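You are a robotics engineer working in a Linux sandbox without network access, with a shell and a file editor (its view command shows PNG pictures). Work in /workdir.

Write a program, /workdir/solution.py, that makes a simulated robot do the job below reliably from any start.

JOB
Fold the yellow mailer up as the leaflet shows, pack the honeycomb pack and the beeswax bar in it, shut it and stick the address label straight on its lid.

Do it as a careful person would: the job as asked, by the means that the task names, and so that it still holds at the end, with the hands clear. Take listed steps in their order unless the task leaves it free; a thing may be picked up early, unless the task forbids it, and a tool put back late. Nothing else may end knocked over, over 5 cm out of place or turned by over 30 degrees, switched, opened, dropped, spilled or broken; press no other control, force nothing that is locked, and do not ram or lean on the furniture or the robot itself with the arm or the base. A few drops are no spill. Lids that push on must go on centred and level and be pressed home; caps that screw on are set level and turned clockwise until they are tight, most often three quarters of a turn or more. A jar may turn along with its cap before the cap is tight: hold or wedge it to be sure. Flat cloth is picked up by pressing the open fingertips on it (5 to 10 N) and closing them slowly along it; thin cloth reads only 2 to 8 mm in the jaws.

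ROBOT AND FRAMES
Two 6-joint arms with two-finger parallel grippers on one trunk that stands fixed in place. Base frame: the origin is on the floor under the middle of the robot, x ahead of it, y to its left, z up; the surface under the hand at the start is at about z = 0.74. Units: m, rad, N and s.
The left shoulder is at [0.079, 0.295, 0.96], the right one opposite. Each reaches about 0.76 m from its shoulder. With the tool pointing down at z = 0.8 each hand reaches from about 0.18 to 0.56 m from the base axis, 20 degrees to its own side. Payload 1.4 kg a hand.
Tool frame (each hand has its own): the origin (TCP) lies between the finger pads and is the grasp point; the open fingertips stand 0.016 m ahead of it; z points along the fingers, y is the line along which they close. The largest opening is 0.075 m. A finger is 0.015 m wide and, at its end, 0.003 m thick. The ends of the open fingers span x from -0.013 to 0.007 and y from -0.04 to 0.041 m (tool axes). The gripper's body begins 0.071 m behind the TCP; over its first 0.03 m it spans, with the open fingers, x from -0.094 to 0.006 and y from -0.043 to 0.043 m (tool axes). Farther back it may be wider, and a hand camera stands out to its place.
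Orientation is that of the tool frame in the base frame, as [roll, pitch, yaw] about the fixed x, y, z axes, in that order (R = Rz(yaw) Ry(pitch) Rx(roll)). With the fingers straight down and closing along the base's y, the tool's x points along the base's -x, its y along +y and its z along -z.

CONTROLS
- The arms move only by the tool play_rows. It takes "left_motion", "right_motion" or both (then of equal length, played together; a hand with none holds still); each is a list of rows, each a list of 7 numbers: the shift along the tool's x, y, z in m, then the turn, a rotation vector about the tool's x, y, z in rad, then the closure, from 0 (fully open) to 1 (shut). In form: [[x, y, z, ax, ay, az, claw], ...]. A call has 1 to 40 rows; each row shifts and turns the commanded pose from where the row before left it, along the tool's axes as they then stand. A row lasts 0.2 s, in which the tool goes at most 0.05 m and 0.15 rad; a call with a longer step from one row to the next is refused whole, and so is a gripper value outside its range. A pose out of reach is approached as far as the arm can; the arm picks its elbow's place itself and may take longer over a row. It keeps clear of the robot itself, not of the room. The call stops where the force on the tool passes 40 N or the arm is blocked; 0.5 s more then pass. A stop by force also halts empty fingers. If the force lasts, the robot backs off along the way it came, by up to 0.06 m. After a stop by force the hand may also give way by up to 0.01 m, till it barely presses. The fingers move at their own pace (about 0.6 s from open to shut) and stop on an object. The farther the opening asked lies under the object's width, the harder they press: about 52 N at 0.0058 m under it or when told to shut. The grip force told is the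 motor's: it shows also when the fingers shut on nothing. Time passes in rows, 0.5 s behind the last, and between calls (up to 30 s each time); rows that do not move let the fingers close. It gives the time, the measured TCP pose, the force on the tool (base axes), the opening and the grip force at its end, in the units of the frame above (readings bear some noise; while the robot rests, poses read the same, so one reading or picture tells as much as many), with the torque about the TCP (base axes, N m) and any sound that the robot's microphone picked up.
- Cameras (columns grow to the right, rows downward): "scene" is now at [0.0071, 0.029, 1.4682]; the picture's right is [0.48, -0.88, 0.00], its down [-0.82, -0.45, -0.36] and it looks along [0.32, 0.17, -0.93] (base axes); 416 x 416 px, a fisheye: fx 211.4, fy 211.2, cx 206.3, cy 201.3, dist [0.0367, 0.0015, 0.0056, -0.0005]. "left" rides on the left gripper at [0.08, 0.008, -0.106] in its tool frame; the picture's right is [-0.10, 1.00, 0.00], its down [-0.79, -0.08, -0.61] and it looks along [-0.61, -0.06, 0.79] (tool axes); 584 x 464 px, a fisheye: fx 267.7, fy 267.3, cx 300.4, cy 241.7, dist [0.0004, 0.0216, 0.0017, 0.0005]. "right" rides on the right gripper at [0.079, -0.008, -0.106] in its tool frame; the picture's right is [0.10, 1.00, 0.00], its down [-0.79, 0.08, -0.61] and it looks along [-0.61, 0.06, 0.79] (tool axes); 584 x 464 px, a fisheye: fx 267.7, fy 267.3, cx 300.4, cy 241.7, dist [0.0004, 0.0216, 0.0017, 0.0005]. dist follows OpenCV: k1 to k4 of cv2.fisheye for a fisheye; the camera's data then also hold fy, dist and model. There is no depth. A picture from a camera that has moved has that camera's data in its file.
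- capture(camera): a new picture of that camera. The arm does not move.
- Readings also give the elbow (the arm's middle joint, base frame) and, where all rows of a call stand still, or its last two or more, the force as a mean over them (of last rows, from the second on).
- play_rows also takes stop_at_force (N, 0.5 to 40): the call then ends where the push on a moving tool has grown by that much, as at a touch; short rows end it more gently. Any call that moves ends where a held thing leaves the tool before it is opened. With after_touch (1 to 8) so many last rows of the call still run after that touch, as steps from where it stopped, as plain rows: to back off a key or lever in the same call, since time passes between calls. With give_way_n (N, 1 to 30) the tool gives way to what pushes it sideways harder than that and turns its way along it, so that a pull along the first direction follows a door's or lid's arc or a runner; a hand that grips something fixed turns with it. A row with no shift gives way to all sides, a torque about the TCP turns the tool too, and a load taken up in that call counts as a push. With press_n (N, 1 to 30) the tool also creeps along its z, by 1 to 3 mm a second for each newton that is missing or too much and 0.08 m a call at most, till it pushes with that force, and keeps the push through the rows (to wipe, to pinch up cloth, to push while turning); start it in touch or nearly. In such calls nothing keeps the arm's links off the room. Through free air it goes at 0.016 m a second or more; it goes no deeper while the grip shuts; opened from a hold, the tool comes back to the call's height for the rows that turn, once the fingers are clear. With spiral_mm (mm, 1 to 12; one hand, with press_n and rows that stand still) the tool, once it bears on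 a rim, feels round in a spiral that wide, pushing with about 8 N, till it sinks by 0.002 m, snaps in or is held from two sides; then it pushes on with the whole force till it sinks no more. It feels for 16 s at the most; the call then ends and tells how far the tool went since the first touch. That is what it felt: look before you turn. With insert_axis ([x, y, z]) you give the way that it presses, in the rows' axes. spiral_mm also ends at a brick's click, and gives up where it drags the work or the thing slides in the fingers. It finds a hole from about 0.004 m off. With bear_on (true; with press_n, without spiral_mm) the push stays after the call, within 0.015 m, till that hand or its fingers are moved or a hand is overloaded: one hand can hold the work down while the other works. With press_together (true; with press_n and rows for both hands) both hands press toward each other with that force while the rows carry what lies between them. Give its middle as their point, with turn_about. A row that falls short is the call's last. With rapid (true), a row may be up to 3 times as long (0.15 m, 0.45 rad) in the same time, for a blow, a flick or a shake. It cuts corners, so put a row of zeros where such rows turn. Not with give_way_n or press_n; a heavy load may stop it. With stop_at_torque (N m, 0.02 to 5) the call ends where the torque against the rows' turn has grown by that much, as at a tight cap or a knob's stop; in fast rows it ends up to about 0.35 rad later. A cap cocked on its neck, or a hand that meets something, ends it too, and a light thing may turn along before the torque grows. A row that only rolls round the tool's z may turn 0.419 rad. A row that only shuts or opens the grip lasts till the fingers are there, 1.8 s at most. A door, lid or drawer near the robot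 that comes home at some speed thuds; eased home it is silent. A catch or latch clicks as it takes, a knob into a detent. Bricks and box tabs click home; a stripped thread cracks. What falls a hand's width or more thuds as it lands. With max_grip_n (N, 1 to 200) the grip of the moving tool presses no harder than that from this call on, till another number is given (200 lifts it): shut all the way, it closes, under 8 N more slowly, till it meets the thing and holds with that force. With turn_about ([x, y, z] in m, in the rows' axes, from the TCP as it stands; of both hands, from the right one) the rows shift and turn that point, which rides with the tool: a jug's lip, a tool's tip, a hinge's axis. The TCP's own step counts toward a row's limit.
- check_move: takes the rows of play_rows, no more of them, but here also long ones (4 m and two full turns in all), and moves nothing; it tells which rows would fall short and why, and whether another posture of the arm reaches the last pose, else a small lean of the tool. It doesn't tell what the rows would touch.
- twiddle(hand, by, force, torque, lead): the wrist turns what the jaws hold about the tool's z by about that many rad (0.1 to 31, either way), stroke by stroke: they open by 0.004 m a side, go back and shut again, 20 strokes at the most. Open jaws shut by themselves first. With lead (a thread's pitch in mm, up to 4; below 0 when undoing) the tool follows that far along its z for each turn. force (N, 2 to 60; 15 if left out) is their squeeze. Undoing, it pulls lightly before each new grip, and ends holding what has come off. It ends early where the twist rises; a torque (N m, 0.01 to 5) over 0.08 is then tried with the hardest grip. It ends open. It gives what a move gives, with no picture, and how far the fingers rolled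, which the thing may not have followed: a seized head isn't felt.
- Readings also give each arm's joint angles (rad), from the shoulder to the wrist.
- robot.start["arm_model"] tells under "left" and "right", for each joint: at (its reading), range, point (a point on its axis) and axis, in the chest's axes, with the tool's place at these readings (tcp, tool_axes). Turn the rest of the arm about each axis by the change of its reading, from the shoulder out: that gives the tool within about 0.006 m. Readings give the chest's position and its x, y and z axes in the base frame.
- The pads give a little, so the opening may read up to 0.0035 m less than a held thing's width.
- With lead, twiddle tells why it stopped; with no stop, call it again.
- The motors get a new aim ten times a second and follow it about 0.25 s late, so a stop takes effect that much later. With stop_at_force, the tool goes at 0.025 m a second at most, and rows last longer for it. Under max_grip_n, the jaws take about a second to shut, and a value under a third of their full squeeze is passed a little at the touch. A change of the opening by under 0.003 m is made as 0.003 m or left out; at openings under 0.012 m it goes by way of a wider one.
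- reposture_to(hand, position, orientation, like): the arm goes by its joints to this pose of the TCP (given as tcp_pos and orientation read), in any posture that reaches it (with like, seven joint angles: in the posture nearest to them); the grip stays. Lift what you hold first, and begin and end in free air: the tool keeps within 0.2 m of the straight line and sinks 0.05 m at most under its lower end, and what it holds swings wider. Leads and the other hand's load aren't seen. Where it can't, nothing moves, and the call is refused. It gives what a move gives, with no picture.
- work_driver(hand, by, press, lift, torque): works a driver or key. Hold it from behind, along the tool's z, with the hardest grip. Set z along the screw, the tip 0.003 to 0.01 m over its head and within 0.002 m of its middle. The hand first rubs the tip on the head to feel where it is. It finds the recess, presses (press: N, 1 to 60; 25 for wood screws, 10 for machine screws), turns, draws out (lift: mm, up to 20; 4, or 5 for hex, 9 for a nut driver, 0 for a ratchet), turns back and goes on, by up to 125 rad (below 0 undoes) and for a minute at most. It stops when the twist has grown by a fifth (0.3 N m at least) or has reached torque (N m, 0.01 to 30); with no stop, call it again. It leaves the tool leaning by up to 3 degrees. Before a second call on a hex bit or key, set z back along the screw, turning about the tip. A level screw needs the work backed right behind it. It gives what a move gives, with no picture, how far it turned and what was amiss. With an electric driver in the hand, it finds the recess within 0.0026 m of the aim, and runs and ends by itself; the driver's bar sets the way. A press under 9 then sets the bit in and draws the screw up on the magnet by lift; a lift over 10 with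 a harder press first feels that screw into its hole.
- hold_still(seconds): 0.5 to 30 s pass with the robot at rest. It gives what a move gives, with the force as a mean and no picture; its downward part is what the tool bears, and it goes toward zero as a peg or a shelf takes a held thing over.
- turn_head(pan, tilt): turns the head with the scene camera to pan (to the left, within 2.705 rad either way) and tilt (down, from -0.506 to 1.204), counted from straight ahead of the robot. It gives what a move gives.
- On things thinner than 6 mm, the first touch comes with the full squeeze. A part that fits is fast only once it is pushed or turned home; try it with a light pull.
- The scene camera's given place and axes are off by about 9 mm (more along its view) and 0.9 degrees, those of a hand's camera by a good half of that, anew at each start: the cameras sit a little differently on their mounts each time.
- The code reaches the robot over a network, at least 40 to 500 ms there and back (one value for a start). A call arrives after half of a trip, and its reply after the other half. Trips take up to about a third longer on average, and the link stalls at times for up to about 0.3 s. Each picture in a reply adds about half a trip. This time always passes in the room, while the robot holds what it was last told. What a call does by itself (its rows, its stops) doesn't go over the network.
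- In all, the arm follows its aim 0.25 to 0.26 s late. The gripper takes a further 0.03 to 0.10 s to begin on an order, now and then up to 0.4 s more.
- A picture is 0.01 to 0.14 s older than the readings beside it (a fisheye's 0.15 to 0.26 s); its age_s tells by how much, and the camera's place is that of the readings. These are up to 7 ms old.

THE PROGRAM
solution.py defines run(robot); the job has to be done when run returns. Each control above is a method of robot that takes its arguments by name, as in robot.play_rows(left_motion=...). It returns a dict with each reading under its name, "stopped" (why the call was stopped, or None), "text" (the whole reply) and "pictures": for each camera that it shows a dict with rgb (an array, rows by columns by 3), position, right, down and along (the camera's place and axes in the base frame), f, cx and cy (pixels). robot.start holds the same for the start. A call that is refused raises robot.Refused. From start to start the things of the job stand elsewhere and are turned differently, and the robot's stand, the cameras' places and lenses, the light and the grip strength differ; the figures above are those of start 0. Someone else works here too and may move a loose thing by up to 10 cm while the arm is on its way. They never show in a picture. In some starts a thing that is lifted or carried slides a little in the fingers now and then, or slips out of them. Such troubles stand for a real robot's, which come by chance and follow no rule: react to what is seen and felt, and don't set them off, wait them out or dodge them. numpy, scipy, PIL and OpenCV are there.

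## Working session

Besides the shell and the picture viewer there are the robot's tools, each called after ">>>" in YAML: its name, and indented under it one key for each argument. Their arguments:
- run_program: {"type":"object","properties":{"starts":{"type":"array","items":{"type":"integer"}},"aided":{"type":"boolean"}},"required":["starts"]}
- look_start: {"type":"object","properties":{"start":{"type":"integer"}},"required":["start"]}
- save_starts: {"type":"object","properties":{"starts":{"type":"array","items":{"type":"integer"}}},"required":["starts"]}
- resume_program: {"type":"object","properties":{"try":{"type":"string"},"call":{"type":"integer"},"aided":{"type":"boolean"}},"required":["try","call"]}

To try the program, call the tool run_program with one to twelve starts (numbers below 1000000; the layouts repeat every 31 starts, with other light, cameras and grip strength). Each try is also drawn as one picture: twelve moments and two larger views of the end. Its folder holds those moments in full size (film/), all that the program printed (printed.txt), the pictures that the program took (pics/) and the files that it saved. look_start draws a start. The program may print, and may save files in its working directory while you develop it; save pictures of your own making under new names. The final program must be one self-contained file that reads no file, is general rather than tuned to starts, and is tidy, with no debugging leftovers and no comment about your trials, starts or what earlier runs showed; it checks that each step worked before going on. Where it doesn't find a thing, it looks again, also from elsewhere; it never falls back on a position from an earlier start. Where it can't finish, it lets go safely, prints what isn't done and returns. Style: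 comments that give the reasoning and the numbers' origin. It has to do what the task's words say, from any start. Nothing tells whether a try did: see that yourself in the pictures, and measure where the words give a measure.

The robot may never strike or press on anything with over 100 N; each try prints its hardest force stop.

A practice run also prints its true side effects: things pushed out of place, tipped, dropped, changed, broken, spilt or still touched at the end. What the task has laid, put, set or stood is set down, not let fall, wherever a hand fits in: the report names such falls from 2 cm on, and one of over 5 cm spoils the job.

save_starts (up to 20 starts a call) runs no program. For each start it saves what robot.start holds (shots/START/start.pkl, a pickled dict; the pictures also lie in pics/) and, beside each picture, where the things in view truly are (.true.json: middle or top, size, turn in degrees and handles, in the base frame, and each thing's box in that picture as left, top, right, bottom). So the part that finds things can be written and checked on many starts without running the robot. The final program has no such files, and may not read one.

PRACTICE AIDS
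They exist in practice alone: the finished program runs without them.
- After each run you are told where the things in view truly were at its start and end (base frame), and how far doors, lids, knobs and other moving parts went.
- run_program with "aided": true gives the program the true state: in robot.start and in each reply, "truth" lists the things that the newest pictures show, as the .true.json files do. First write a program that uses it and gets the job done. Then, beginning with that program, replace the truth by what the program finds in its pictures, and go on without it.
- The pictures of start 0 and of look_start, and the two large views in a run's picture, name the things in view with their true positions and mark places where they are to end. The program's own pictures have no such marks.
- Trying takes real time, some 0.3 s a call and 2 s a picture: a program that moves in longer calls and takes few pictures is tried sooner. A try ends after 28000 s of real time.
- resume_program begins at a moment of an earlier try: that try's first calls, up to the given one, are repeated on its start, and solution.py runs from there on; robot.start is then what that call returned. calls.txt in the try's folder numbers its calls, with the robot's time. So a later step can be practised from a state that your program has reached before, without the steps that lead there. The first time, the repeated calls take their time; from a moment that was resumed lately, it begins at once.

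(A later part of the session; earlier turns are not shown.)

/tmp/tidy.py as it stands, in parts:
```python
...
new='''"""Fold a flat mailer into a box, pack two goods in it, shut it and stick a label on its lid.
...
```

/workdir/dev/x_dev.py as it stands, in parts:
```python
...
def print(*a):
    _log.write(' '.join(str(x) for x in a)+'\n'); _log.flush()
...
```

>>> run_program:
  starts: [3112,3113,3114,3115,3116,3117,3118,3119,3120,3121,3122,3123]

```text
start 3112: the program ran to its end; ended at 1235 s after 525 calls; force stops 0; side effects: none; picture: runs/081_start3112/film.png
truly, at the start (base frame, m): yellow mailer middle [0.355, 0.136, 0.741], turned -58.0 degrees; honeycomb pack middle [0.311, 0.542, 0.753], turned -85.0 degrees; yellow mailer inside top [0.359, 0.139, 0.743], turned -58.0 degrees; beeswax bar middle [0.411, 0.404, 0.75], turned -101.0 degrees; address label middle [0.348, -0.255, 0.815], turned -64.0 degrees; yellow mailer right front ear middle [0.347, -0.012, 0.741], turned to -0.0 degrees (shut 90.0, open 0.0); yellow mailer front wall middle [0.281, 0.09, 0.741], turned to 0.0 degrees (shut 90.0, open 0.0); yellow mailer right outer wall middle [0.423, 0.029, 0.741], turned to -0.0 degrees (shut 90.0, open 0.0); yellow mailer left back ear middle [0.364, 0.285, 0.741], turned to 0.0 degrees (shut 90.0, open 0.0); yellow mailer right wall top middle [0.441, 0.001, 0.741], turned to 0.0 degrees (shut 90.0, open 0.0); yellow mailer left inner wall middle [0.253, 0.299, 0.741], turned to 0.0 degrees (shut 90.0, open 0.0); yellow mailer left lid wing middle [0.446, 0.322, 0.741], turned to 0.0 degrees (shut 90.0, open 0.0); yellow mailer left wall top middle [0.27, 0.272, 0.741], turned to 0.0 degrees (shut 90.0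, open 0.0); yellow mailer right inner wall middle [0.458, -0.026, 0.741], turned to 0.0 degrees (shut 90.0, open 0.0); yellow mailer left front ear middle [0.218, 0.193, 0.741], turned to -0.0 degrees (shut 90.0, open 0.0); yellow mailer left outer wall middle [0.287, 0.244, 0.741], turned to -0.0 degrees (shut 90.0, open 0.0)
truly, at the end (base frame, m): yellow mailer middle [0.394, 0.056, 0.741], turned -51.0 degrees; address label middle [0.411, 0.04, 0.799], turned -50.0 degrees; label feeder middle [0.386, -0.236, 0.777], turned -64.0 degrees; fuel cartridge middle [0.43, -0.85, 0.805], turned -90.0 degrees; yellow mailer left wall top middle [0.333, 0.129, 0.8], turned to 89.2 degrees (shut 90.0, open 0.0); yellow mailer left outer wall middle [0.331, 0.132, 0.771], turned to 89.5 degrees (shut 90.0, open 0.0)
truly, parts that move: yellow mailer right front ear turns from 90 (shut) to 0 (open) degrees: -0 at the start, -26.9 to 155.1 on the way, 89.6 at the end; yellow mailer front wall turns from 90 (shut) to 0 (open) degrees: 0 at the start, 0 to 146 on the way, 89.3 at the end; yellow mailer right outer wall turns from 90 (shut) to 0 (open) degrees: -0 at the start, -0.1 to 90.4 on the way, 89.5 at the end; yellow mailer left back ear turns from 90 (shut) to 0 (open) degrees: 0 at the start, 0 to 151.4 on the way, 89.5 at the end; yellow mailer right wall top turns from 90 (shut) to 0 (open) degrees: 0 at the start, 0 to 98.1 on the way, 92.5 at the end; yellow mailer left inner wall turns from 90 (shut) to 0 (open) degrees: 0 at the start, 0 to 105.8 on the way, 90.1 at the end; yellow mailer left lid wing turns from 90 (shut) to 0 (open) degrees: 0 at the start, 0 to 167 on the way, 96.3 at the end; yellow mailer left wall top turns from 90 (shut) to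 0 (open) degrees: 0 at the start, 0 to 99 on the way, 89.2 at the end
The mailer is folded, packed, shut and labelled.

start 3113: the program ran to its end; ended at 1372 s after 543 calls; force stops 0; side effects: none; picture: runs/081_start3113/film.png
truly, at the start (base frame, m): yellow mailer middle [0.365, 0.019, 0.741], turned -85.0 degrees; honeycomb pack middle [0.504, 0.275, 0.753], turned 177.0 degrees; yellow mailer inside top [0.369, 0.02, 0.743], turned -85.0 degrees; beeswax bar middle [0.482, 0.368, 0.75], turned 90.0 degrees; address label middle [0.419, -0.298, 0.815], turned -80.0 degrees; label feeder middle [0.462, -0.291, 0.777], turned -80.0 degrees; yellow mailer right inner wall middle [0.382, -0.171, 0.741], turned to 0.0 degrees (shut 90.0, open 0.0); yellow mailer left inner wall middle [0.347, 0.21, 0.741], turned to 0.0 degrees (shut 90.0, open 0.0); yellow mailer right wall top middle [0.379, -0.14, 0.741], turned to 0.0 degrees (shut 90.0, open 0.0); yellow mailer left wall top middle [0.35, 0.179, 0.741], turned to 0.0 degrees (shut 90.0, open 0.0); yellow mailer right outer wall middle [0.376, -0.108, 0.741], turned to -0.0 degrees (shut 90.0, open 0.0); yellow mailer right front ear middle [0.289, -0.109, 0.741], turned to -0.0 degrees (shut 90.0, open 0.0); yellow mailer left front ear middle [0.268, 0.132, 0.741], turned to -0.0 degrees (shut 90.0, open 0.0); beeswax cake middle [0.74, -0.4, 0.756], turned -90.0 degrees; yellow mailer left outer wall middle [0.353, 0.146, 0.741], turned to -0.0 degrees (shut 90.0, open 0.0)
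truly, at the end (base frame, m): yellow mailer middle [0.393, 0.062, 0.741], turned -48.0 degrees; address label middle [0.41, 0.047, 0.799], turned -49.0 degrees; label feeder middle [0.462, -0.291, 0.777], turned -80.0 degrees; yellow mailer left wall top middle [0.33, 0.133, 0.8], turned to 90.1 degrees (shut 90.0, open 0.0); yellow mailer left outer wall middle [0.328, 0.135, 0.771], turned to 89.5 degrees (shut 90.0, open 0.0)
truly, parts that move: yellow mailer right inner wall turns from 90 (shut) to 0 (open) degrees: 0 at the start, -0.1 to 107.8 on the way, 88.5 at the end; yellow mailer left inner wall turns from 90 (shut) to 0 (open) degrees: 0 at the start, 0 to 110.3 on the way, 89.1 at the end; yellow mailer right wall top turns from 90 (shut) to 0 (open) degrees: 0 at the start, -0.1 to 99.3 on the way, 90.8 at the end; yellow mailer left wall top turns from 90 (shut) to 0 (open) degrees: 0 at the start, -0.2 to 99.1 on the way, 90.1 at the end; yellow mailer right outer wall turns from 90 (shut) to 0 (open) degrees: -0 at the start, -0 to 90.5 on the way, 89.5 at the end; yellow mailer right front ear turns from 90 (shut) to 0 (open) degrees: -0 at the start, -20.7 to 155.5 on the way, 89.6 at the end; yellow mailer left front ear turns from 90 (shut) to 0 (open) degrees: -0 at the start, -20.7 to 155.1 on the way, 89.6 at the end; yellow mailer left outer wall turns from 90 (shut) to 0 (open) degrees: -0 at the start, -0 to 90.4 on the way, 89.5 at the end
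Trying again: the bar is not where it was
The mailer is folded, packed, shut and labelled.

start 3114: the program ran to its end; ended at 1229 s after 561 calls; force stops 0; side effects: none; picture: runs/081_start3114/film.png
truly, at the start (base frame, m): yellow mailer middle [0.536, 0.094, 0.741], turned 147.0 degrees; honeycomb pack middle [0.408, 0.365, 0.753], turned -75.0 degrees; yellow mailer inside top [0.534, 0.09, 0.743], turned 147.0 degrees; beeswax bar middle [0.517, 0.377, 0.75], turned 18.0 degrees; address label middle [0.581, -0.204, 0.815], turned -89.0 degrees; yellow mailer right lid wing middle [0.349, 0.007, 0.741], turned to 0.0 degrees (shut 90.0, open 0.0); yellow mailer right inner wall middle [0.376, 0.199, 0.741], turned to 0.0 degrees (shut 90.0, open 0.0); yellow mailer right wall top middle [0.402, 0.182, 0.741], turned to 0.0 degrees (shut 90.0, open 0.0); yellow mailer tuck flap middle [0.395, -0.121, 0.741], turned to -0.0 degrees (shut 90.0, open 0.0); yellow mailer right back ear middle [0.387, 0.088, 0.741], turned to 0.0 degrees (shut 90.0, open 0.0); yellow mailer right outer wall middle [0.429, 0.164, 0.741], turned to -0.0 degrees (shut 90.0, open 0.0); yellow mailer lid middle [0.44, -0.052, 0.741], turned to -0.0 degrees (shut 90.0, open 0.0); yellow mailer right front ear middle [0.482, 0.233, 0.741], turned to -0.0 degrees (shut 90.0, open 0.0); yellow mailer back wall middle [0.487, 0.02, 0.741], turned to -0.0 degrees (shut 90.0, open 0.0); yellow mailer left lid wing middle [0.53, -0.113, 0.741], turned to 0.0 degrees (shut 90.0, open 0.0); yellow mailer front wall middle [0.584, 0.167, 0.741], turned to 0.0 degrees (shut 90.0, open 0.0)
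truly, at the end (base frame, m): yellow mailer middle [0.414, 0.073, 0.741], turned -49.0 degrees; address label middle [0.429, 0.056, 0.799], turned -49.0 degrees; yellow mailer left wall top middle [0.351, 0.145, 0.799], turned to 92.9 degrees (shut 90.0, open 0.0)
truly, parts that move: yellow mailer right lid wing turns from 90 (shut) to 0 (open) degrees: 0 at the start, 0 to 166.2 on the way, 96.4 at the end; yellow mailer right inner wall turns from 90 (shut) to 0 (open) degrees: 0 at the start, 0 to 107.9 on the way, 87.3 at the end; yellow mailer right wall top turns from 90 (shut) to 0 (open) degrees: 0 at the start, -0.1 to 99.2 on the way, 92 at the end; yellow mailer tuck flap turns from 90 (shut) to 0 (open) degrees: -0 at the start, -0 to 119.4 on the way, 88.4 at the end; yellow mailer right back ear turns from 90 (shut) to 0 (open) degrees: 0 at the start, 0 to 152.4 on the way, 89.5 at the end; yellow mailer right outer wall turns from 90 (shut) to 0 (open) degrees: -0 at the start, -0 to 90.4 on the way, 89.5 at the end; yellow mailer lid turns from 90 (shut) to 0 (open) degrees: -0 at the start, -1.3 to 91.2 on the way, 91.2 at the end; yellow mailer right front ear turns from 90 (shut) to 0 (open) degrees: -0 at the start, -27.1 to 156.6 on the way, 89.7 at the end
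Trying again: the pack is not where it was
The mailer is folded, packed, shut and labelled.

start 3115: the program ran to its end; ended at 1348 s after 592 calls; force stops 1, the hardest at 40 N; side effects: none; picture: runs/081_start3115/film.png
truly, at the start (base frame, m): yellow mailer middle [0.45, 0.047, 0.741], turned -153.0 degrees; honeycomb pack middle [0.371, 0.278, 0.753], turned -71.0 degrees; yellow mailer inside top [0.452, 0.043, 0.743], turned -153.0 degrees; beeswax bar middle [0.486, 0.274, 0.75], turned -111.0 degrees; address label middle [0.344, -0.415, 0.815], turned -104.0 degrees; yellow mailer right back ear middle [0.383, -0.086, 0.741], turned to 0.0 degrees (shut 90.0, open 0.0); yellow mailer right wall top middle [0.308, -0.027, 0.741], turned to 0.0 degrees (shut 90.0, open 0.0); yellow mailer right inner wall middle [0.28, -0.042, 0.741], turned to 0.0 degrees (shut 90.0, open 0.0); yellow mailer right outer wall middle [0.337, -0.012, 0.741], turned to -0.0 degrees (shut 90.0, open 0.0); yellow mailer right lid wing middle [0.435, -0.159, 0.741], turned to 0.0 degrees (shut 90.0, open 0.0); yellow mailer right front ear middle [0.303, 0.068, 0.741], turned to -0.0 degrees (shut 90.0, open 0.0); yellow mailer front wall middle [0.41, 0.125, 0.741], turned to 0.0 degrees (shut 90.0, open 0.0); yellow mailer back wall middle [0.491, -0.031, 0.741], turned to -0.0 degrees (shut 90.0, open 0.0); yellow mailer lid middle [0.531, -0.108, 0.741], turned to -0.0 degrees (shut 90.0, open 0.0); yellow mailer left front ear middle [0.518, 0.18, 0.741], turned to -0.0 degrees (shut 90.0, open 0.0); yellow mailer tuck flap middle [0.569, -0.181, 0.741], turned to -0.0 degrees (shut 90.0, open 0.0)
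truly, at the end (base frame, m): yellow mailer middle [0.39, 0.074, 0.741], turned -46.0 degrees; address label middle [0.407, 0.057, 0.799], turned -47.0 degrees; label feeder middle [0.385, -0.425, 0.777], turned -104.0 degrees; suction nozzle middle [0.4, 0.816, 0.765], turned -90.0 degrees; yellow mailer left wall top middle [0.325, 0.143, 0.799], turned to 93.3 degrees (shut 90.0, open 0.0); yellow mailer left outer wall middle [0.322, 0.145, 0.771], turned to 89.5 degrees (shut 90.0, open 0.0)
truly, parts that move: yellow mailer right back ear turns from 90 (shut) to 0 (open) degrees: 0 at the start, 0 to 154 on the way, 89.5 at the end; yellow mailer right wall top turns from 90 (shut) to 0 (open) degrees: 0 at the start, -0.1 to 99.4 on the way, 93.2 at the end; yellow mailer right inner wall turns from 90 (shut) to 0 (open) degrees: 0 at the start, -0.1 to 105.2 on the way, 86.1 at the end; yellow mailer right outer wall turns from 90 (shut) to 0 (open) degrees: -0 at the start, -0 to 90.4 on the way, 89.5 at the end; yellow mailer right lid wing turns from 90 (shut) to 0 (open) degrees: 0 at the start, 0 to 166 on the way, 96.4 at the end; yellow mailer right front ear turns from 90 (shut) to 0 (open) degrees: -0 at the start, -27.9 to 155.2 on the way, 89.6 at the end; yellow mailer front wall turns from 90 (shut) to 0 (open) degrees: 0 at the start, 0 to 146.8 on the way, 89.3 at the end; yellow mailer back wall turns from 90 (shut) to 0 (open) degrees: -0 at the start, -0 to 91.3 on the way, 91.1 at the end
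Trying again: a thing has slipped out of the fingers
The mailer is folded, packed, shut and labelled.

start 3116: the program ran to its end; ended at 1156 s after 527 calls; force stops 0; side effects: none; picture: runs/081_start3116/film.png
truly, at the start (base frame, m): yellow mailer middle [0.417, 0.108, 0.741], turned -92.0 degrees; honeycomb pack middle [0.349, 0.468, 0.753], turned -18.0 degrees; yellow mailer inside top [0.421, 0.108, 0.743], turned -92.0 degrees; beeswax bar middle [0.59, 0.345, 0.75], turned -79.0 degrees; address label middle [0.539, -0.226, 0.815], turned -103.0 degrees; yellow mailer left front ear middle [0.335, 0.233, 0.741], turned to -0.0 degrees (shut 90.0, open 0.0); yellow mailer right front ear middle [0.325, -0.009, 0.741], turned to -0.0 degrees (shut 90.0, open 0.0); yellow mailer left outer wall middle [0.422, 0.236, 0.741], turned to -0.0 degrees (shut 90.0, open 0.0); yellow mailer left wall top middle [0.424, 0.268, 0.741], turned to 0.0 degrees (shut 90.0, open 0.0); yellow mailer left inner wall middle [0.425, 0.3, 0.741], turned to 0.0 degrees (shut 90.0, open 0.0); yellow mailer front wall middle [0.329, 0.112, 0.741], turned to 0.0 degrees (shut 90.0, open 0.0); yellow mailer right outer wall middle [0.411, -0.019, 0.741], turned to -0.0 degrees (shut 90.0, open 0.0); yellow mailer right wall top middle [0.41, -0.051, 0.741], turned to 0.0 degrees (shut 90.0, open 0.0); yellow mailer right inner wall middle [0.408, -0.083, 0.741], turned to 0.0 degrees (shut 90.0, open 0.0); yellow mailer left back ear middle [0.509, 0.225, 0.741], turned to 0.0 degrees (shut 90.0, open 0.0); yellow mailer right back ear middle [0.498, -0.016, 0.741], turned to 0.0 degrees (shut 90.0, open 0.0)
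truly, at the end (base frame, m): yellow mailer middle [0.392, 0.066, 0.741], turned -49.0 degrees; address label middle [0.409, 0.05, 0.799], turned -50.0 degrees; yellow mailer left wall top middle [0.33, 0.138, 0.799], turned to 93.0 degrees (shut 90.0, open 0.0); yellow mailer left outer wall middle [0.327, 0.14, 0.771], turned to 89.5 degrees (shut 90.0, open 0.0)
truly, parts that move: yellow mailer left front ear turns from 90 (shut) to 0 (open) degrees: -0 at the start, -25.1 to 155.4 on the way, 89.6 at the end; yellow mailer right front ear turns from 90 (shut) to 0 (open) degrees: -0 at the start, -25.1 to 155.2 on the way, 89.6 at the end; yellow mailer left outer wall turns from 90 (shut) to 0 (open) degrees: -0 at the start, -0 to 90.4 on the way, 89.5 at the end; yellow mailer left wall top turns from 90 (shut) to 0 (open) degrees: 0 at the start, -0.2 to 99 on the way, 93 at the end; yellow mailer left inner wall turns from 90 (shut) to 0 (open) degrees: 0 at the start, 0 to 111.7 on the way, 86.3 at the end; yellow mailer front wall turns from 90 (shut) to 0 (open) degrees: 0 at the start, 0 to 145.3 on the way, 89.3 at the end; yellow mailer right outer wall turns from 90 (shut) to 0 (open) degrees: -0 at the start, -0 to 90.4 on the way, 89.5 at the end; yellow mailer right wall top turns from 90 (shut) to 0 (open) degrees: 0 at the start, -0.1 to 99.3 on the way, 92.4 at the end
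Trying again: a thing has slipped out of the fingers
The mailer is folded, packed, shut and labelled.

start 3117: the program ran to its end; ended at 1371 s after 579 calls; force stops 0; side effects: none; picture: runs/081_start3117/film.png
truly, at the start (base frame, m): yellow mailer middle [0.388, -0.061, 0.741], turned -41.0 degrees; honeycomb pack middle [0.314, 0.279, 0.753], turned -92.0 degrees; yellow mailer inside top [0.391, -0.058, 0.743], turned -41.0 degrees; beeswax bar middle [0.346, 0.413, 0.75], turned 11.0 degrees; address label middle [0.496, -0.329, 0.815], turned -62.0 degrees; yellow mailer front wall middle [0.331, -0.127, 0.741], turned to 0.0 degrees (shut 90.0, open 0.0); yellow mailer left front ear middle [0.24, -0.047, 0.741], turned to -0.0 degrees (shut 90.0, open 0.0); yellow mailer left lid wing middle [0.423, 0.142, 0.741], turned to 0.0 degrees (shut 90.0, open 0.0); yellow mailer left outer wall middle [0.293, 0.023, 0.741], turned to -0.0 degrees (shut 90.0, open 0.0); yellow mailer left back ear middle [0.355, 0.084, 0.741], turned to 0.0 degrees (shut 90.0, open 0.0); yellow mailer right front ear middle [0.422, -0.206, 0.741], turned to -0.0 degrees (shut 90.0, open 0.0); yellow mailer left wall top middle [0.268, 0.044, 0.741], turned to 0.0 degrees (shut 90.0, open 0.0); yellow mailer right outer wall middle [0.484, -0.146, 0.741], turned to -0.0 degrees (shut 90.0, open 0.0); yellow mailer back wall middle [0.447, 0.005, 0.741], turned to -0.0 degrees (shut 90.0, open 0.0); yellow mailer left inner wall middle [0.244, 0.065, 0.741], turned to 0.0 degrees (shut 90.0, open 0.0); yellow mailer right wall top middle [0.509, -0.167, 0.741], turned to 0.0 degrees (shut 90.0, open 0.0)
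truly, at the end (base frame, m): yellow mailer middle [0.391, 0.07, 0.741], turned -47.0 degrees; address label middle [0.405, 0.054, 0.799], turned -46.0 degrees; label feeder middle [0.534, -0.309, 0.777], turned -62.0 degrees; yellow mailer left wall top middle [0.326, 0.139, 0.799], turned to 92.9 degrees (shut 90.0, open 0.0); yellow mailer left outer wall middle [0.324, 0.142, 0.771], turned to 89.5 degrees (shut 90.0, open 0.0)
truly, parts that move: yellow mailer front wall turns from 90 (shut) to 0 (open) degrees: 0 at the start, 0 to 145.6 on the way, 89.4 at the end; yellow mailer left front ear turns from 90 (shut) to 0 (open) degrees: -0 at the start, -25.9 to 155.4 on the way, 89.7 at the end; yellow mailer left lid wing turns from 90 (shut) to 0 (open) degrees: 0 at the start, 0 to 166.7 on the way, 96.9 at the end; yellow mailer left outer wall turns from 90 (shut) to 0 (open) degrees: -0 at the start, -0 to 90.4 on the way, 89.5 at the end; yellow mailer left back ear turns from 90 (shut) to 0 (open) degrees: 0 at the start, 0 to 151.8 on the way, 89.5 at the end; yellow mailer right front ear turns from 90 (shut) to 0 (open) degrees: -0 at the start, -25.9 to 156.3 on the way, 89.9 at the end; yellow mailer left wall top turns from 90 (shut) to 0 (open) degrees: 0 at the start, -0.1 to 99.1 on the way, 92.9 at the end; yellow mailer right outer wall turns from 90 (shut) to 0 (open) degrees: -0 at the start, -0 to 90.5 on the way, 89.5 at the end
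The mailer is folded, packed, shut and labelled.

start 3118: the program ran to its end; ended at 1262 s after 563 calls; force stops 0; side effects: none; picture: runs/081_start3118/film.png
truly, at the start (base frame, m): yellow mailer middle [0.406, 0.16, 0.741], turned 176.0 degrees; honeycomb pack middle [0.414, 0.564, 0.753], turned 133.0 degrees; yellow mailer inside top [0.405, 0.156, 0.743], turned 176.0 degrees; beeswax bar middle [0.581, 0.432, 0.75], turned -21.0 degrees; address label middle [0.368, -0.269, 0.815], turned -56.0 degrees; yellow mailer right lid wing middle [0.286, -0.009, 0.741], turned to 0.0 degrees (shut 90.0, open 0.0); yellow mailer right front ear middle [0.29, 0.254, 0.741], turned to -0.0 degrees (shut 90.0, open 0.0); yellow mailer right back ear middle [0.279, 0.081, 0.741], turned to 0.0 degrees (shut 90.0, open 0.0); yellow mailer lid middle [0.395, -0.014, 0.741], turned to -0.0 degrees (shut 90.0, open 0.0); yellow mailer tuck flap middle [0.389, -0.097, 0.741], turned to -0.0 degrees (shut 90.0, open 0.0); yellow mailer front wall middle [0.411, 0.247, 0.741], turned to 0.0 degrees (shut 90.0, open 0.0); yellow mailer back wall middle [0.4, 0.072, 0.741], turned to -0.0 degrees (shut 90.0, open 0.0); yellow mailer right outer wall middle [0.278, 0.168, 0.741], turned to -0.0 degrees (shut 90.0, open 0.0); yellow mailer right wall top middle [0.246, 0.17, 0.741], turned to -0.0 degrees (shut 90.0, open 0.0); yellow mailer right inner wall middle [0.214, 0.172, 0.741], turned to -0.0 degrees (shut 90.0, open 0.0); label feeder middle [0.404, -0.245, 0.777], turned -56.0 degrees
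truly, at the end (base frame, m): yellow mailer middle [0.408, 0.063, 0.741], turned -50.0 degrees; address label middle [0.42, 0.048, 0.799], turned -49.0 degrees; label feeder middle [0.404, -0.245, 0.777], turned -56.0 degrees; yellow mailer left wall top middle [0.346, 0.135, 0.8], turned to 90.2 degrees (shut 90.0, open 0.0); fuel cartridge middle [0.48, -0.85, 0.805], turned -90.0 degrees; yellow mailer left outer wall middle [0.344, 0.138, 0.771], turned to 89.5 degrees (shut 90.0, open 0.0)
truly, parts that move: yellow mailer right lid wing turns from 90 (shut) to 0 (open) degrees: 0 at the start, 0 to 166.1 on the way, 96.3 at the end; yellow mailer right front ear turns from 90 (shut) to 0 (open) degrees: -0 at the start, -23 to 156.1 on the way, 89.6 at the end; yellow mailer right back ear turns from 90 (shut) to 0 (open) degrees: 0 at the start, 0 to 153.4 on the way, 89.5 at the end; yellow mailer lid turns from 90 (shut) to 0 (open) degrees: -0 at the start, -0.2 to 91.3 on the way, 91.3 at the end; yellow mailer tuck flap turns from 90 (shut) to 0 (open) degrees: -0 at the start, -1 to 119.1 on the way, 88.3 at the end; yellow mailer front wall turns from 90 (shut) to 0 (open) degrees: 0 at the start, 0 to 144.6 on the way, 89.4 at the end; yellow mailer back wall turns from 90 (shut) to 0 (open) degrees: -0 at the start, -0.1 to 91.3 on the way, 91 at the end; yellow mailer right outer wall turns from 90 (shut) to 0 (open) degrees: -0 at the start, -0 to 90.5 on the way, 89.5 at the end
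Trying again: a thing has slipped out of the fingers
The mailer is folded, packed, shut and labelled.

start 3119: the program ran to its end; ended at 1324 s after 518 calls; force stops 0; side effects: none; picture: runs/081_start3119/film.png
truly, at the start (base frame, m): yellow mailer middle [0.447, -0.002, 0.741], turned -122.0 degrees; honeycomb pack middle [0.397, 0.328, 0.753], turned -115.0 degrees; yellow mailer inside top [0.45, -0.004, 0.743], turned -122.0 degrees; beeswax bar middle [0.617, 0.235, 0.75], turned 161.0 degrees; address label middle [0.382, -0.352, 0.815], turned -81.0 degrees; yellow mailer right front ear middle [0.309, -0.06, 0.741], turned to -0.0 degrees (shut 90.0, open 0.0); yellow mailer right wall top middle [0.363, -0.138, 0.741], turned to 0.0 degrees (shut 90.0, open 0.0); yellow mailer right outer wall middle [0.38, -0.111, 0.741], turned to -0.0 degrees (shut 90.0, open 0.0); yellow mailer right inner wall middle [0.346, -0.165, 0.741], turned to 0.0 degrees (shut 90.0, open 0.0); yellow mailer right back ear middle [0.457, -0.151, 0.741], turned to 0.0 degrees (shut 90.0, open 0.0); yellow mailer front wall middle [0.372, 0.044, 0.741], turned to 0.0 degrees (shut 90.0, open 0.0); yellow mailer back wall middle [0.522, -0.049, 0.741], turned to -0.0 degrees (shut 90.0, open 0.0); yellow mailer right lid wing middle [0.539, -0.187, 0.741], turned to 0.0 degrees (shut 90.0, open 0.0); label feeder middle [0.424, -0.345, 0.777], turned -81.0 degrees; yellow mailer left front ear middle [0.437, 0.146, 0.741], turned to -0.0 degrees (shut 90.0, open 0.0); yellow mailer lid middle [0.595, -0.094, 0.741], turned to -0.0 degrees (shut 90.0, open 0.0)
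truly, at the end (base frame, m): yellow mailer middle [0.387, 0.061, 0.741], turned -50.0 degrees; address label middle [0.402, 0.043, 0.799], turned -50.0 degrees; label feeder middle [0.424, -0.345, 0.777], turned -81.0 degrees; yellow mailer left wall top middle [0.325, 0.134, 0.8], turned to 88.8 degrees (shut 90.0, open 0.0); yellow mailer left outer wall middle [0.323, 0.136, 0.771], turned to 89.5 degrees (shut 90.0, open 0.0)
truly, parts that move: yellow mailer right front ear turns from 90 (shut) to 0 (open) degrees: -0 at the start, -20.9 to 155.2 on the way, 89.6 at the end; yellow mailer right wall top turns from 90 (shut) to 0 (open) degrees: 0 at the start, 0 to 99.2 on the way, 90.6 at the end; yellow mailer right outer wall turns from 90 (shut) to 0 (open) degrees: -0 at the start, -0 to 90.5 on the way, 89.5 at the end; yellow mailer right inner wall turns from 90 (shut) to 0 (open) degrees: 0 at the start, 0 to 107.7 on the way, 88.7 at the end; yellow mailer right back ear turns from 90 (shut) to 0 (open) degrees: 0 at the start, 0 to 153.1 on the way, 89.5 at the end; yellow mailer front wall turns from 90 (shut) to 0 (open) degrees: 0 at the start, 0 to 143.8 on the way, 89.3 at the end; yellow mailer back wall turns from 90 (shut) to 0 (open) degrees: -0 at the start, -0.1 to 91.3 on the way, 91.1 at the end; yellow mailer right lid wing turns from 90 (shut) to 0 (open) degrees: 0 at the start, 0 to 163.7 on the way, 95.4 at the end
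Trying again: the label is not in the hand
The mailer is folded, packed, shut and labelled.

start 3120: the program ran to its end; ended at 1295 s after 565 calls; force stops 0; side effects: none; picture: runs/081_start3120/film.png
truly, at the start (base frame, m): yellow mailer middle [0.507, 0.085, 0.741], turned 99.0 degrees; honeycomb pack middle [0.49, 0.371, 0.753], turned -87.0 degrees; yellow mailer inside top [0.503, 0.084, 0.743], turned 99.0 degrees; beeswax bar middle [0.361, 0.342, 0.75], turned -29.0 degrees; address label middle [0.471, -0.224, 0.815], turned -101.0 degrees; yellow mailer left lid wing middle [0.35, -0.049, 0.741], turned to 0.0 degrees (shut 90.0, open 0.0); yellow mailer tuck flap middle [0.253, 0.046, 0.741], turned to -0.0 degrees (shut 90.0, open 0.0); yellow mailer lid middle [0.334, 0.059, 0.741], turned to -0.0 degrees (shut 90.0, open 0.0); yellow mailer left back ear middle [0.439, -0.048, 0.741], turned to 0.0 degrees (shut 90.0, open 0.0); yellow mailer back wall middle [0.42, 0.072, 0.741], turned to -0.0 degrees (shut 90.0, open 0.0); yellow mailer right lid wing middle [0.317, 0.166, 0.741], turned to 0.0 degrees (shut 90.0, open 0.0); yellow mailer right back ear middle [0.403, 0.192, 0.741], turned to 0.0 degrees (shut 90.0, open 0.0); yellow mailer right inner wall middle [0.478, 0.274, 0.741], turned to 0.0 degrees (shut 90.0, open 0.0); yellow mailer right wall top middle [0.483, 0.243, 0.741], turned to 0.0 degrees (shut 90.0, open 0.0); yellow mailer left outer wall middle [0.526, -0.041, 0.741], turned to -0.0 degrees (shut 90.0, open 0.0); yellow mailer right outer wall middle [0.488, 0.211, 0.741], turned to -0.0 degrees (shut 90.0, open 0.0)
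truly, at the end (base frame, m): yellow mailer middle [0.396, 0.064, 0.741], turned -49.0 degrees; address label middle [0.412, 0.046, 0.799], turned -49.0 degrees; yellow mailer left wall top middle [0.334, 0.136, 0.799], turned to 92.6 degrees (shut 90.0, open 0.0); yellow mailer left outer wall middle [0.332, 0.139, 0.771], turned to 89.5 degrees (shut 90.0, open 0.0)
truly, parts that move: yellow mailer left lid wing turns from 90 (shut) to 0 (open) degrees: 0 at the start, 0 to 166.3 on the way, 96.5 at the end; yellow mailer tuck flap turns from 90 (shut) to 0 (open) degrees: -0 at the start, -0.2 to 120.8 on the way, 90.6 at the end; yellow mailer lid turns from 90 (shut) to 0 (open) degrees: -0 at the start, -0.4 to 91.2 on the way, 91.2 at the end; yellow mailer left back ear turns from 90 (shut) to 0 (open) degrees: 0 at the start, 0 to 152 on the way, 89.5 at the end; yellow mailer back wall turns from 90 (shut) to 0 (open) degrees: -0 at the start, -0.3 to 91.3 on the way, 91.1 at the end; yellow mailer right lid wing turns from 90 (shut) to 0 (open) degrees: 0 at the start, 0 to 165 on the way, 95.7 at the end; yellow mailer right back ear turns from 90 (shut) to 0 (open) degrees: 0 at the start, 0 to 151.5 on the way, 89.5 at the end; yellow mailer right inner wall turns from 90 (shut) to 0 (open) degrees: 0 at the start, 0 to 107.9 on the way, 88.9 at the end
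The mailer is folded, packed, shut and labelled.

start 3121: the program ran to its end; ended at 1423 s after 559 calls; force stops 0; side effects: none; picture: runs/081_start3121/film.png
truly, at the start (base frame, m): yellow mailer middle [0.435, -0.075, 0.741], turned -101.0 degrees; honeycomb pack middle [0.483, 0.292, 0.753], turned -90.0 degrees; yellow mailer inside top [0.438, -0.076, 0.743], turned -101.0 degrees; beeswax bar middle [0.278, 0.114, 0.75], turned -138.0 degrees; address label middle [0.519, -0.328, 0.815], turned -96.0 degrees; yellow mailer left front ear middle [0.371, 0.06, 0.741], turned to -0.0 degrees (shut 90.0, open 0.0); yellow mailer right front ear middle [0.327, -0.178, 0.741], turned to -0.0 degrees (shut 90.0, open 0.0); yellow mailer left outer wall middle [0.458, 0.05, 0.741], turned to -0.0 degrees (shut 90.0, open 0.0); yellow mailer left wall top middle [0.464, 0.082, 0.741], turned to 0.0 degrees (shut 90.0, open 0.0); yellow mailer front wall middle [0.348, -0.059, 0.741], turned to 0.0 degrees (shut 90.0, open 0.0); yellow mailer left inner wall middle [0.47, 0.113, 0.741], turned to 0.0 degrees (shut 90.0, open 0.0); yellow mailer right outer wall middle [0.411, -0.2, 0.741], turned to -0.0 degrees (shut 90.0, open 0.0); yellow mailer right wall top middle [0.405, -0.232, 0.741], turned to 0.0 degrees (shut 90.0, open 0.0); yellow mailer right inner wall middle [0.399, -0.263, 0.741], turned to 0.0 degrees (shut 90.0, open 0.0); yellow mailer left back ear middle [0.542, 0.028, 0.741], turned to 0.0 degrees (shut 90.0, open 0.0); yellow mailer right back ear middle [0.498, -0.21, 0.741], turned to 0.0 degrees (shut 90.0, open 0.0)
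truly, at the end (base frame, m): yellow mailer middle [0.388, 0.075, 0.741], turned -47.0 degrees; address label middle [0.406, 0.058, 0.799], turned -47.0 degrees; suction nozzle middle [0.4, 0.816, 0.765], turned -90.0 degrees; label feeder middle [0.562, -0.332, 0.777], turned -96.0 degrees; yellow mailer left wall top middle [0.323, 0.145, 0.799], turned to 91.1 degrees (shut 90.0, open 0.0); yellow mailer left outer wall middle [0.32, 0.147, 0.771], turned to 89.5 degrees (shut 90.0, open 0.0)
truly, parts that move: yellow mailer left front ear turns from 90 (shut) to 0 (open) degrees: -0 at the start, -22.9 to 155.6 on the way, 89.6 at the end; yellow mailer right front ear turns from 90 (shut) to 0 (open) degrees: -0 at the start, -22.9 to 155.6 on the way, 89.7 at the end; yellow mailer left outer wall turns from 90 (shut) to 0 (open) degrees: -0 at the start, -0 to 90.5 on the way, 89.5 at the end; yellow mailer left wall top turns from 90 (shut) to 0 (open) degrees: 0 at the start, -0.1 to 98.8 on the way, 91.1 at the end; yellow mailer front wall turns from 90 (shut) to 0 (open) degrees: 0 at the start, 0 to 144.5 on the way, 89.3 at the end; yellow mailer left inner wall turns from 90 (shut) to 0 (open) degrees: 0 at the start, 0 to 107.9 on the way, 88.1 at the end; yellow mailer right outer wall turns from 90 (shut) to 0 (open) degrees: -0 at the start, -0 to 90.5 on the way, 89.5 at the end; yellow mailer right wall top turns from 90 (shut) to 0 (open) degrees: 0 at the start, 0 to 99.2 on the way, 92.8 at the end
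Trying again: a thing has slipped out of the fingers
The mailer is folded, packed, shut and labelled.

start 3122: the program ran to its end; ended at 1255 s after 542 calls; force stops 0; side effects: none; picture: runs/081_start3122/film.png
truly, at the start (base frame, m): yellow mailer middle [0.352, 0.092, 0.741], turned -83.0 degrees; honeycomb pack middle [0.294, 0.4, 0.753], turned -153.0 degrees; yellow mailer inside top [0.356, 0.092, 0.743], turned -83.0 degrees; beeswax bar middle [0.447, 0.405, 0.75], turned 180.0 degrees; address label middle [0.337, -0.225, 0.815], turned -120.0 degrees; yellow mailer right front ear middle [0.28, -0.039, 0.741], turned to -0.0 degrees (shut 90.0, open 0.0); yellow mailer front wall middle [0.265, 0.082, 0.741], turned to 0.0 degrees (shut 90.0, open 0.0); yellow mailer right outer wall middle [0.366, -0.035, 0.741], turned to -0.0 degrees (shut 90.0, open 0.0); yellow mailer right wall top middle [0.37, -0.067, 0.741], turned to 0.0 degrees (shut 90.0, open 0.0); yellow mailer right inner wall middle [0.374, -0.099, 0.741], turned to 0.0 degrees (shut 90.0, open 0.0); yellow mailer left inner wall middle [0.33, 0.282, 0.741], turned to 0.0 degrees (shut 90.0, open 0.0); yellow mailer left wall top middle [0.334, 0.25, 0.741], turned to 0.0 degrees (shut 90.0, open 0.0); yellow mailer left front ear middle [0.252, 0.202, 0.741], turned to -0.0 degrees (shut 90.0, open 0.0); yellow mailer right back ear middle [0.452, -0.019, 0.741], turned to 0.0 degrees (shut 90.0, open 0.0); yellow mailer left outer wall middle [0.337, 0.218, 0.741], turned to -0.0 degrees (shut 90.0, open 0.0); yellow mailer back wall middle [0.439, 0.102, 0.741], turned to -0.0 degrees (shut 90.0, open 0.0)
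truly, at the end (base frame, m): yellow mailer middle [0.397, 0.07, 0.741], turned -48.0 degrees; address label middle [0.412, 0.052, 0.799], turned -48.0 degrees; label feeder middle [0.374, -0.247, 0.777], turned -120.0 degrees; fuel cartridge middle [0.43, -0.85, 0.805], turned -90.0 degrees; yellow mailer left wall top middle [0.333, 0.141, 0.799], turned to 90.7 degrees (shut 90.0, open 0.0); yellow mailer left outer wall middle [0.331, 0.143, 0.771], turned to 89.5 degrees (shut 90.0, open 0.0)
truly, parts that move: yellow mailer right front ear turns from 90 (shut) to 0 (open) degrees: -0 at the start, -18.5 to 155.9 on the way, 89.7 at the end; yellow mailer front wall turns from 90 (shut) to 0 (open) degrees: 0 at the start, 0 to 142.9 on the way, 89.3 at the end; yellow mailer right outer wall turns from 90 (shut) to 0 (open) degrees: -0 at the start, -0 to 90.5 on the way, 89.5 at the end; yellow mailer right wall top turns from 90 (shut) to 0 (open) degrees: 0 at the start, 0 to 99.2 on the way, 90.2 at the end; yellow mailer right inner wall turns from 90 (shut) to 0 (open) degrees: 0 at the start, -0.1 to 106 on the way, 89.1 at the end; yellow mailer left inner wall turns from 90 (shut) to 0 (open) degrees: 0 at the start, 0 to 108.1 on the way, 88.6 at the end; yellow mailer left wall top turns from 90 (shut) to 0 (open) degrees: 0 at the start, -0.2 to 99.1 on the way, 90.7 at the end; yellow mailer left front ear turns from 90 (shut) to 0 (open) degrees: -0 at the start, -18.5 to 155.3 on the way, 89.6 at the end
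The mailer is folded, packed, shut and labelled.

start 3123: the program ran to its end; ended at 1157 s after 506 calls; force stops 0; side effects: none; picture: runs/081_start3123/film.png
truly, at the start (base frame, m): yellow mailer middle [0.359, -0.011, 0.741], turned -89.0 degrees; honeycomb pack middle [0.346, 0.441, 0.753], turned -119.0 degrees; yellow mailer inside top [0.363, -0.011, 0.743], turned -89.0 degrees; beeswax bar middle [0.333, 0.31, 0.75], turned 158.0 degrees; address label middle [0.385, -0.328, 0.815], turned -125.0 degrees; yellow mailer right front ear middle [0.274, -0.133, 0.741], turned to -0.0 degrees (shut 90.0, open 0.0); yellow mailer front wall middle [0.271, -0.012, 0.741], turned to 0.0 degrees (shut 90.0, open 0.0); yellow mailer left front ear middle [0.271, 0.109, 0.741], turned to -0.0 degrees (shut 90.0, open 0.0); yellow mailer left inner wall middle [0.357, 0.18, 0.741], turned to 0.0 degrees (shut 90.0, open 0.0); yellow mailer right outer wall middle [0.361, -0.139, 0.741], turned to -0.0 degrees (shut 90.0, open 0.0); yellow mailer left wall top middle [0.358, 0.148, 0.741], turned to 0.0 degrees (shut 90.0, open 0.0); yellow mailer right wall top middle [0.361, -0.171, 0.741], turned to 0.0 degrees (shut 90.0, open 0.0); yellow mailer left outer wall middle [0.358, 0.116, 0.741], turned to -0.0 degrees (shut 90.0, open 0.0); yellow mailer right inner wall middle [0.361, -0.203, 0.741], turned to 0.0 degrees (shut 90.0, open 0.0); yellow mailer right back ear middle [0.447, -0.132, 0.741], turned to 0.0 degrees (shut 90.0, open 0.0); yellow mailer back wall middle [0.447, -0.01, 0.741], turned to -0.0 degrees (shut 90.0, open 0.0)
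truly, at the end (base frame, m): yellow mailer middle [0.391, 0.072, 0.741], turned -48.0 degrees; address label middle [0.405, 0.056, 0.799], turned -48.0 degrees; label feeder middle [0.421, -0.353, 0.777], turned -125.0 degrees; yellow mailer left wall top middle [0.327, 0.143, 0.8], turned to 90.3 degrees (shut 90.0, open 0.0); suction nozzle middle [0.4, 0.866, 0.765], turned -90.0 degrees; yellow mailer left outer wall middle [0.325, 0.145, 0.771], turned to 89.5 degrees (shut 90.0, open 0.0)
truly, parts that move: yellow mailer right front ear turns from 90 (shut) to 0 (open) degrees: -0 at the start, -27.9 to 155.6 on the way, 89.6 at the end; yellow mailer front wall turns from 90 (shut) to 0 (open) degrees: 0 at the start, 0 to 146.5 on the way, 89.3 at the end; yellow mailer left front ear turns from 90 (shut) to 0 (open) degrees: -0 at the start, -27.9 to 155.6 on the way, 89.6 at the end; yellow mailer left inner wall turns from 90 (shut) to 0 (open) degrees: 0 at the start, 0 to 107.9 on the way, 89 at the end; yellow mailer right outer wall turns from 90 (shut) to 0 (open) degrees: -0 at the start, -0.1 to 90.4 on the way, 89.5 at the end; yellow mailer left wall top turns from 90 (shut) to 0 (open) degrees: 0 at the start, 0 to 99.3 on the way, 90.3 at the end; yellow mailer right wall top turns from 90 (shut) to 0 (open) degrees: 0 at the start, 0 to 98.8 on the way, 92.5 at the end; yellow mailer left outer wall turns from 90 (shut) to 0 (open) degrees: -0 at the start, -0 to 90.4 on the way, 89.5 at the end
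The mailer is folded, packed, shut and labelled.
```

```bash
cd /workdir/runs; ls 081_start3119/film; python3 - <<'E'
from PIL import Image
im=Image.open('081_start3119/film.png'); print(im.size)
for f in sorted(__import__('glob').glob('081_start3119/film/*')): 
    try: print(f,Image.open(f).size)
    except Exception as e: pass
E
grep -n -i "stop\|left the" 081_start3115/calls.txt | cut -c1-260 | head; head -3 081_start3115/calls.txt | cut -c1-200
```

```text
00_0s.png
01_121s.png
02_411s.png
03_579s.png
04_706s.png
05_824s.png
06_905s.png
07_1055s.png
08_1144s.png
09_1172s.png
10_1246s.png
11_1324s.png
(1280, 1000)
081_start3119/film/00_0s.png (640, 400)
081_start3119/film/01_121s.png (640, 400)
081_start3119/film/02_411s.png (640, 400)
081_start3119/film/03_579s.png (640, 400)
081_start3119/film/04_706s.png (640, 400)
081_start3119/film/05_824s.png (640, 400)
081_start3119/film/06_905s.png (640, 400)
081_start3119/film/07_1055s.png (640, 400)
081_start3119/film/08_1144s.png (640, 400)
081_start3119/film/09_1172s.png (640, 400)
081_start3119/film/10_1246s.png (640, 400)
081_start3119/film/11_1324s.png (640, 400)
1 0.8 s reposture_to
2 1.7 s reposture_to
3 3.0 s turn_head
```

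View /workdir/runs/081_start3119/film.png

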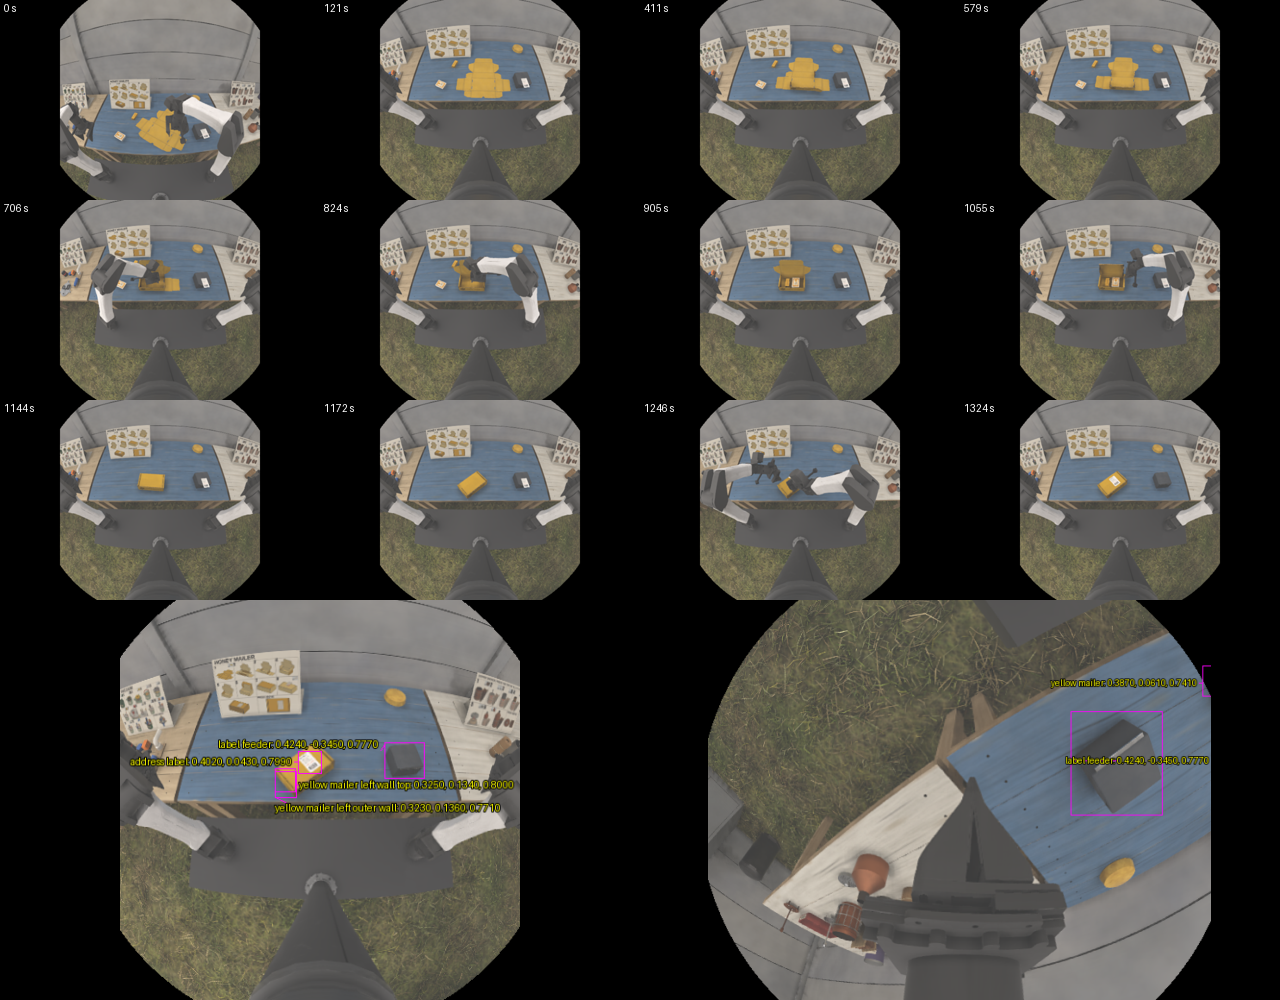

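```bash
cd /workdir/runs; ls 081_start3119/pics/*.png | tail -16; tail -62 081_start3119/calls.txt | tr '\n' ';' | cut -c1-1800; python3 - <<'E'
from PIL import Image, ImageDraw
import glob
W=Image.new('RGB',(1280,960))
for k,s in enumerate(range(3112,3124)):
    f=sorted(glob.glob(f'081_start{s}/pics/*_scene.png'))[-1]
    im=Image.open(f).crop((165,132,235,202)).resize((320,320),Image.LANCZOS)
    ImageDraw.Draw(im).text((4,4),str(s),fill='white')
    W.paste(im,(k%4*320,k//4*320))
W.save('/workdir/dev/v.png')
E
```

```text
081_start3119/pics/437_scene.png
081_start3119/pics/476_scene.png
081_start3119/pics/477_left.png
081_start3119/pics/479_scene.png
081_start3119/pics/482_scene.png
081_start3119/pics/487_scene.png
081_start3119/pics/488_scene.png
081_start3119/pics/490_right.png
081_start3119/pics/498_scene.png
081_start3119/pics/499_left.png
081_start3119/pics/502_scene.png
081_start3119/pics/503_scene.png
081_start3119/pics/505_right.png
081_start3119/pics/513_scene.png
081_start3119/pics/514_left.png
081_start3119/pics/550_scene.png
457 1172.4 s capture;458 1180.0 s play_rows;459 1180.4 s capture;460 1182.9 s play_rows;461 1184.5 s play_rows;462 1187.3 s play_rows;463 1189.3 s play_rows;464 1193.3 s play_rows;465 1196.8 s play_rows;466 1202.1 s play_rows;467 1202.4 s capture;468 1203.0 s capture;469 1208.6 s play_rows;470 1215.0 s play_rows;471 1215.4 s capture;472 1216.3 s capture;473 1223.9 s play_rows;474 1224.3 s capture;475 1226.9 s play_rows;476 1228.5 s play_rows;477 1231.2 s play_rows;478 1233.4 s play_rows;479 1237.3 s play_rows;480 1241.0 s play_rows;481 1246.2 s play_rows;482 1246.5 s capture;483 1247.1 s capture;484 1252.1 s play_rows;485 1253.8 s play_rows;486 1256.3 s play_rows;487 1257.7 s play_rows;488 1259.6 s play_rows;489 1261.1 s play_rows;490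 1264.0 s play_rows;491 1270.9 s play_rows;492 1273.4 s play_rows;493 1275.2 s play_rows;494 1276.5 s play_rows;495 1278.4 s play_rows;496 1280.9 s play_rows;497 1282.8 s play_rows;498 1284.0 s play_rows;499 1285.9 s play_rows;500 1288.4 s play_rows;501 1290.3 s play_rows;502 1291.7 s play_rows;503 1293.6 s play_rows;504 1295.9 s play_rows;505 1297.8 s play_rows;506 1299.1 s play_rows;507 1301.0 s play_rows;508 1303.3 s play_rows;509 1305.2 s play_rows;510 1306.6 s play_rows;511 1308.4 s play_rows;512 1311.7 s play_rows;513 1313.6 s play_rows;514 1314.8 s play_rows;515 1316.7 s play_rows;516 1318.5 s play_rows;517 1323.1 s play_rows;518 1323.5 s capture;
```

View /workdir/dev/v.png

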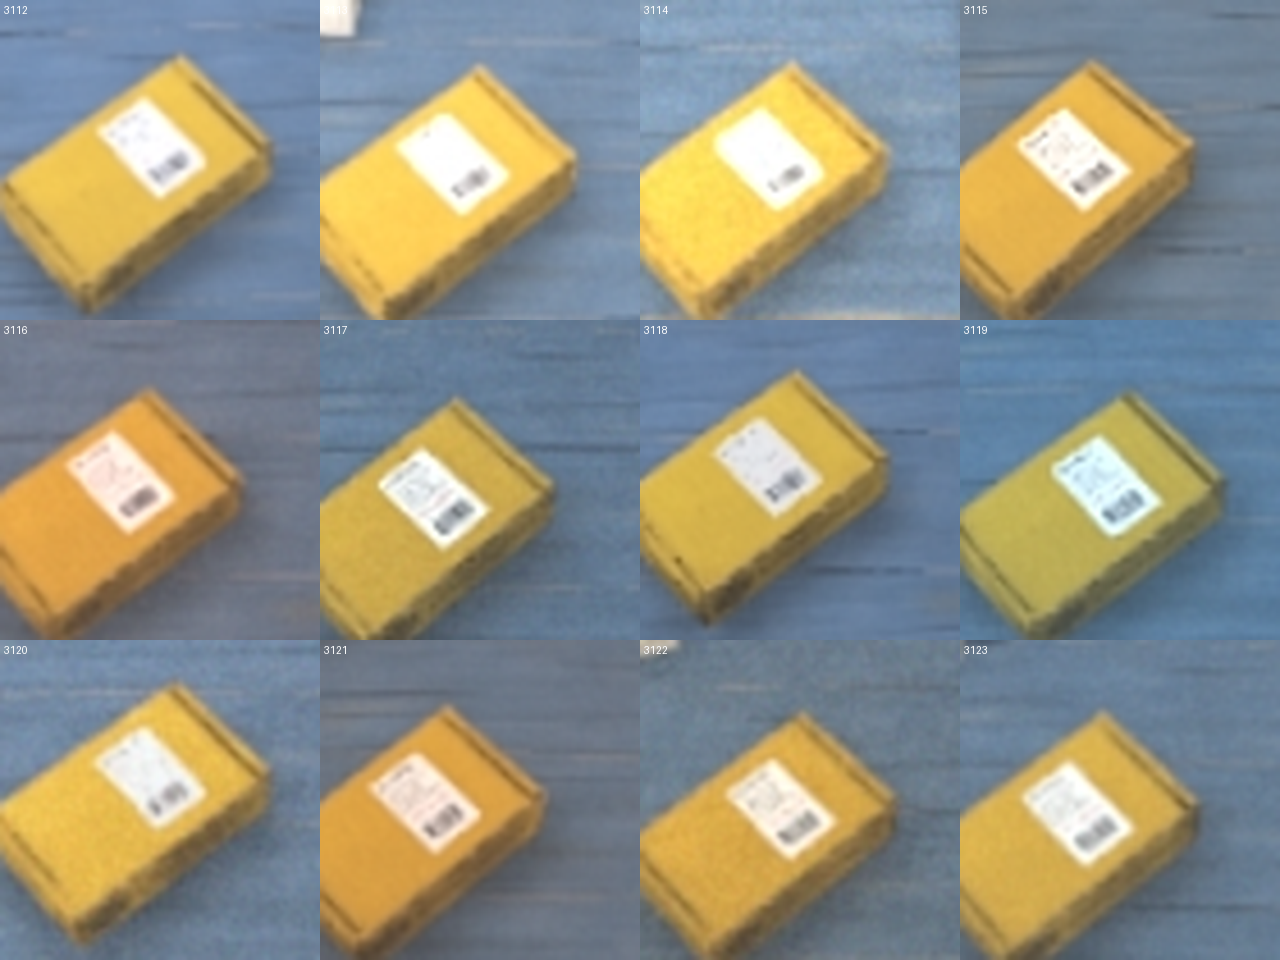

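```bash
cd /workdir/runs/081_start3119/pics; python3 - <<'E'
from PIL import Image
W=Image.new('RGB',(1168,928+0))
W.paste(Image.open('490_right.png'),(0,0));W.paste(Image.open('499_left.png'),(584,0))
W.paste(Image.open('505_right.png'),(0,464));W.paste(Image.open('514_left.png'),(584,464))
W.save('/workdir/dev/v.png')
E
```

```text
(no output)
```

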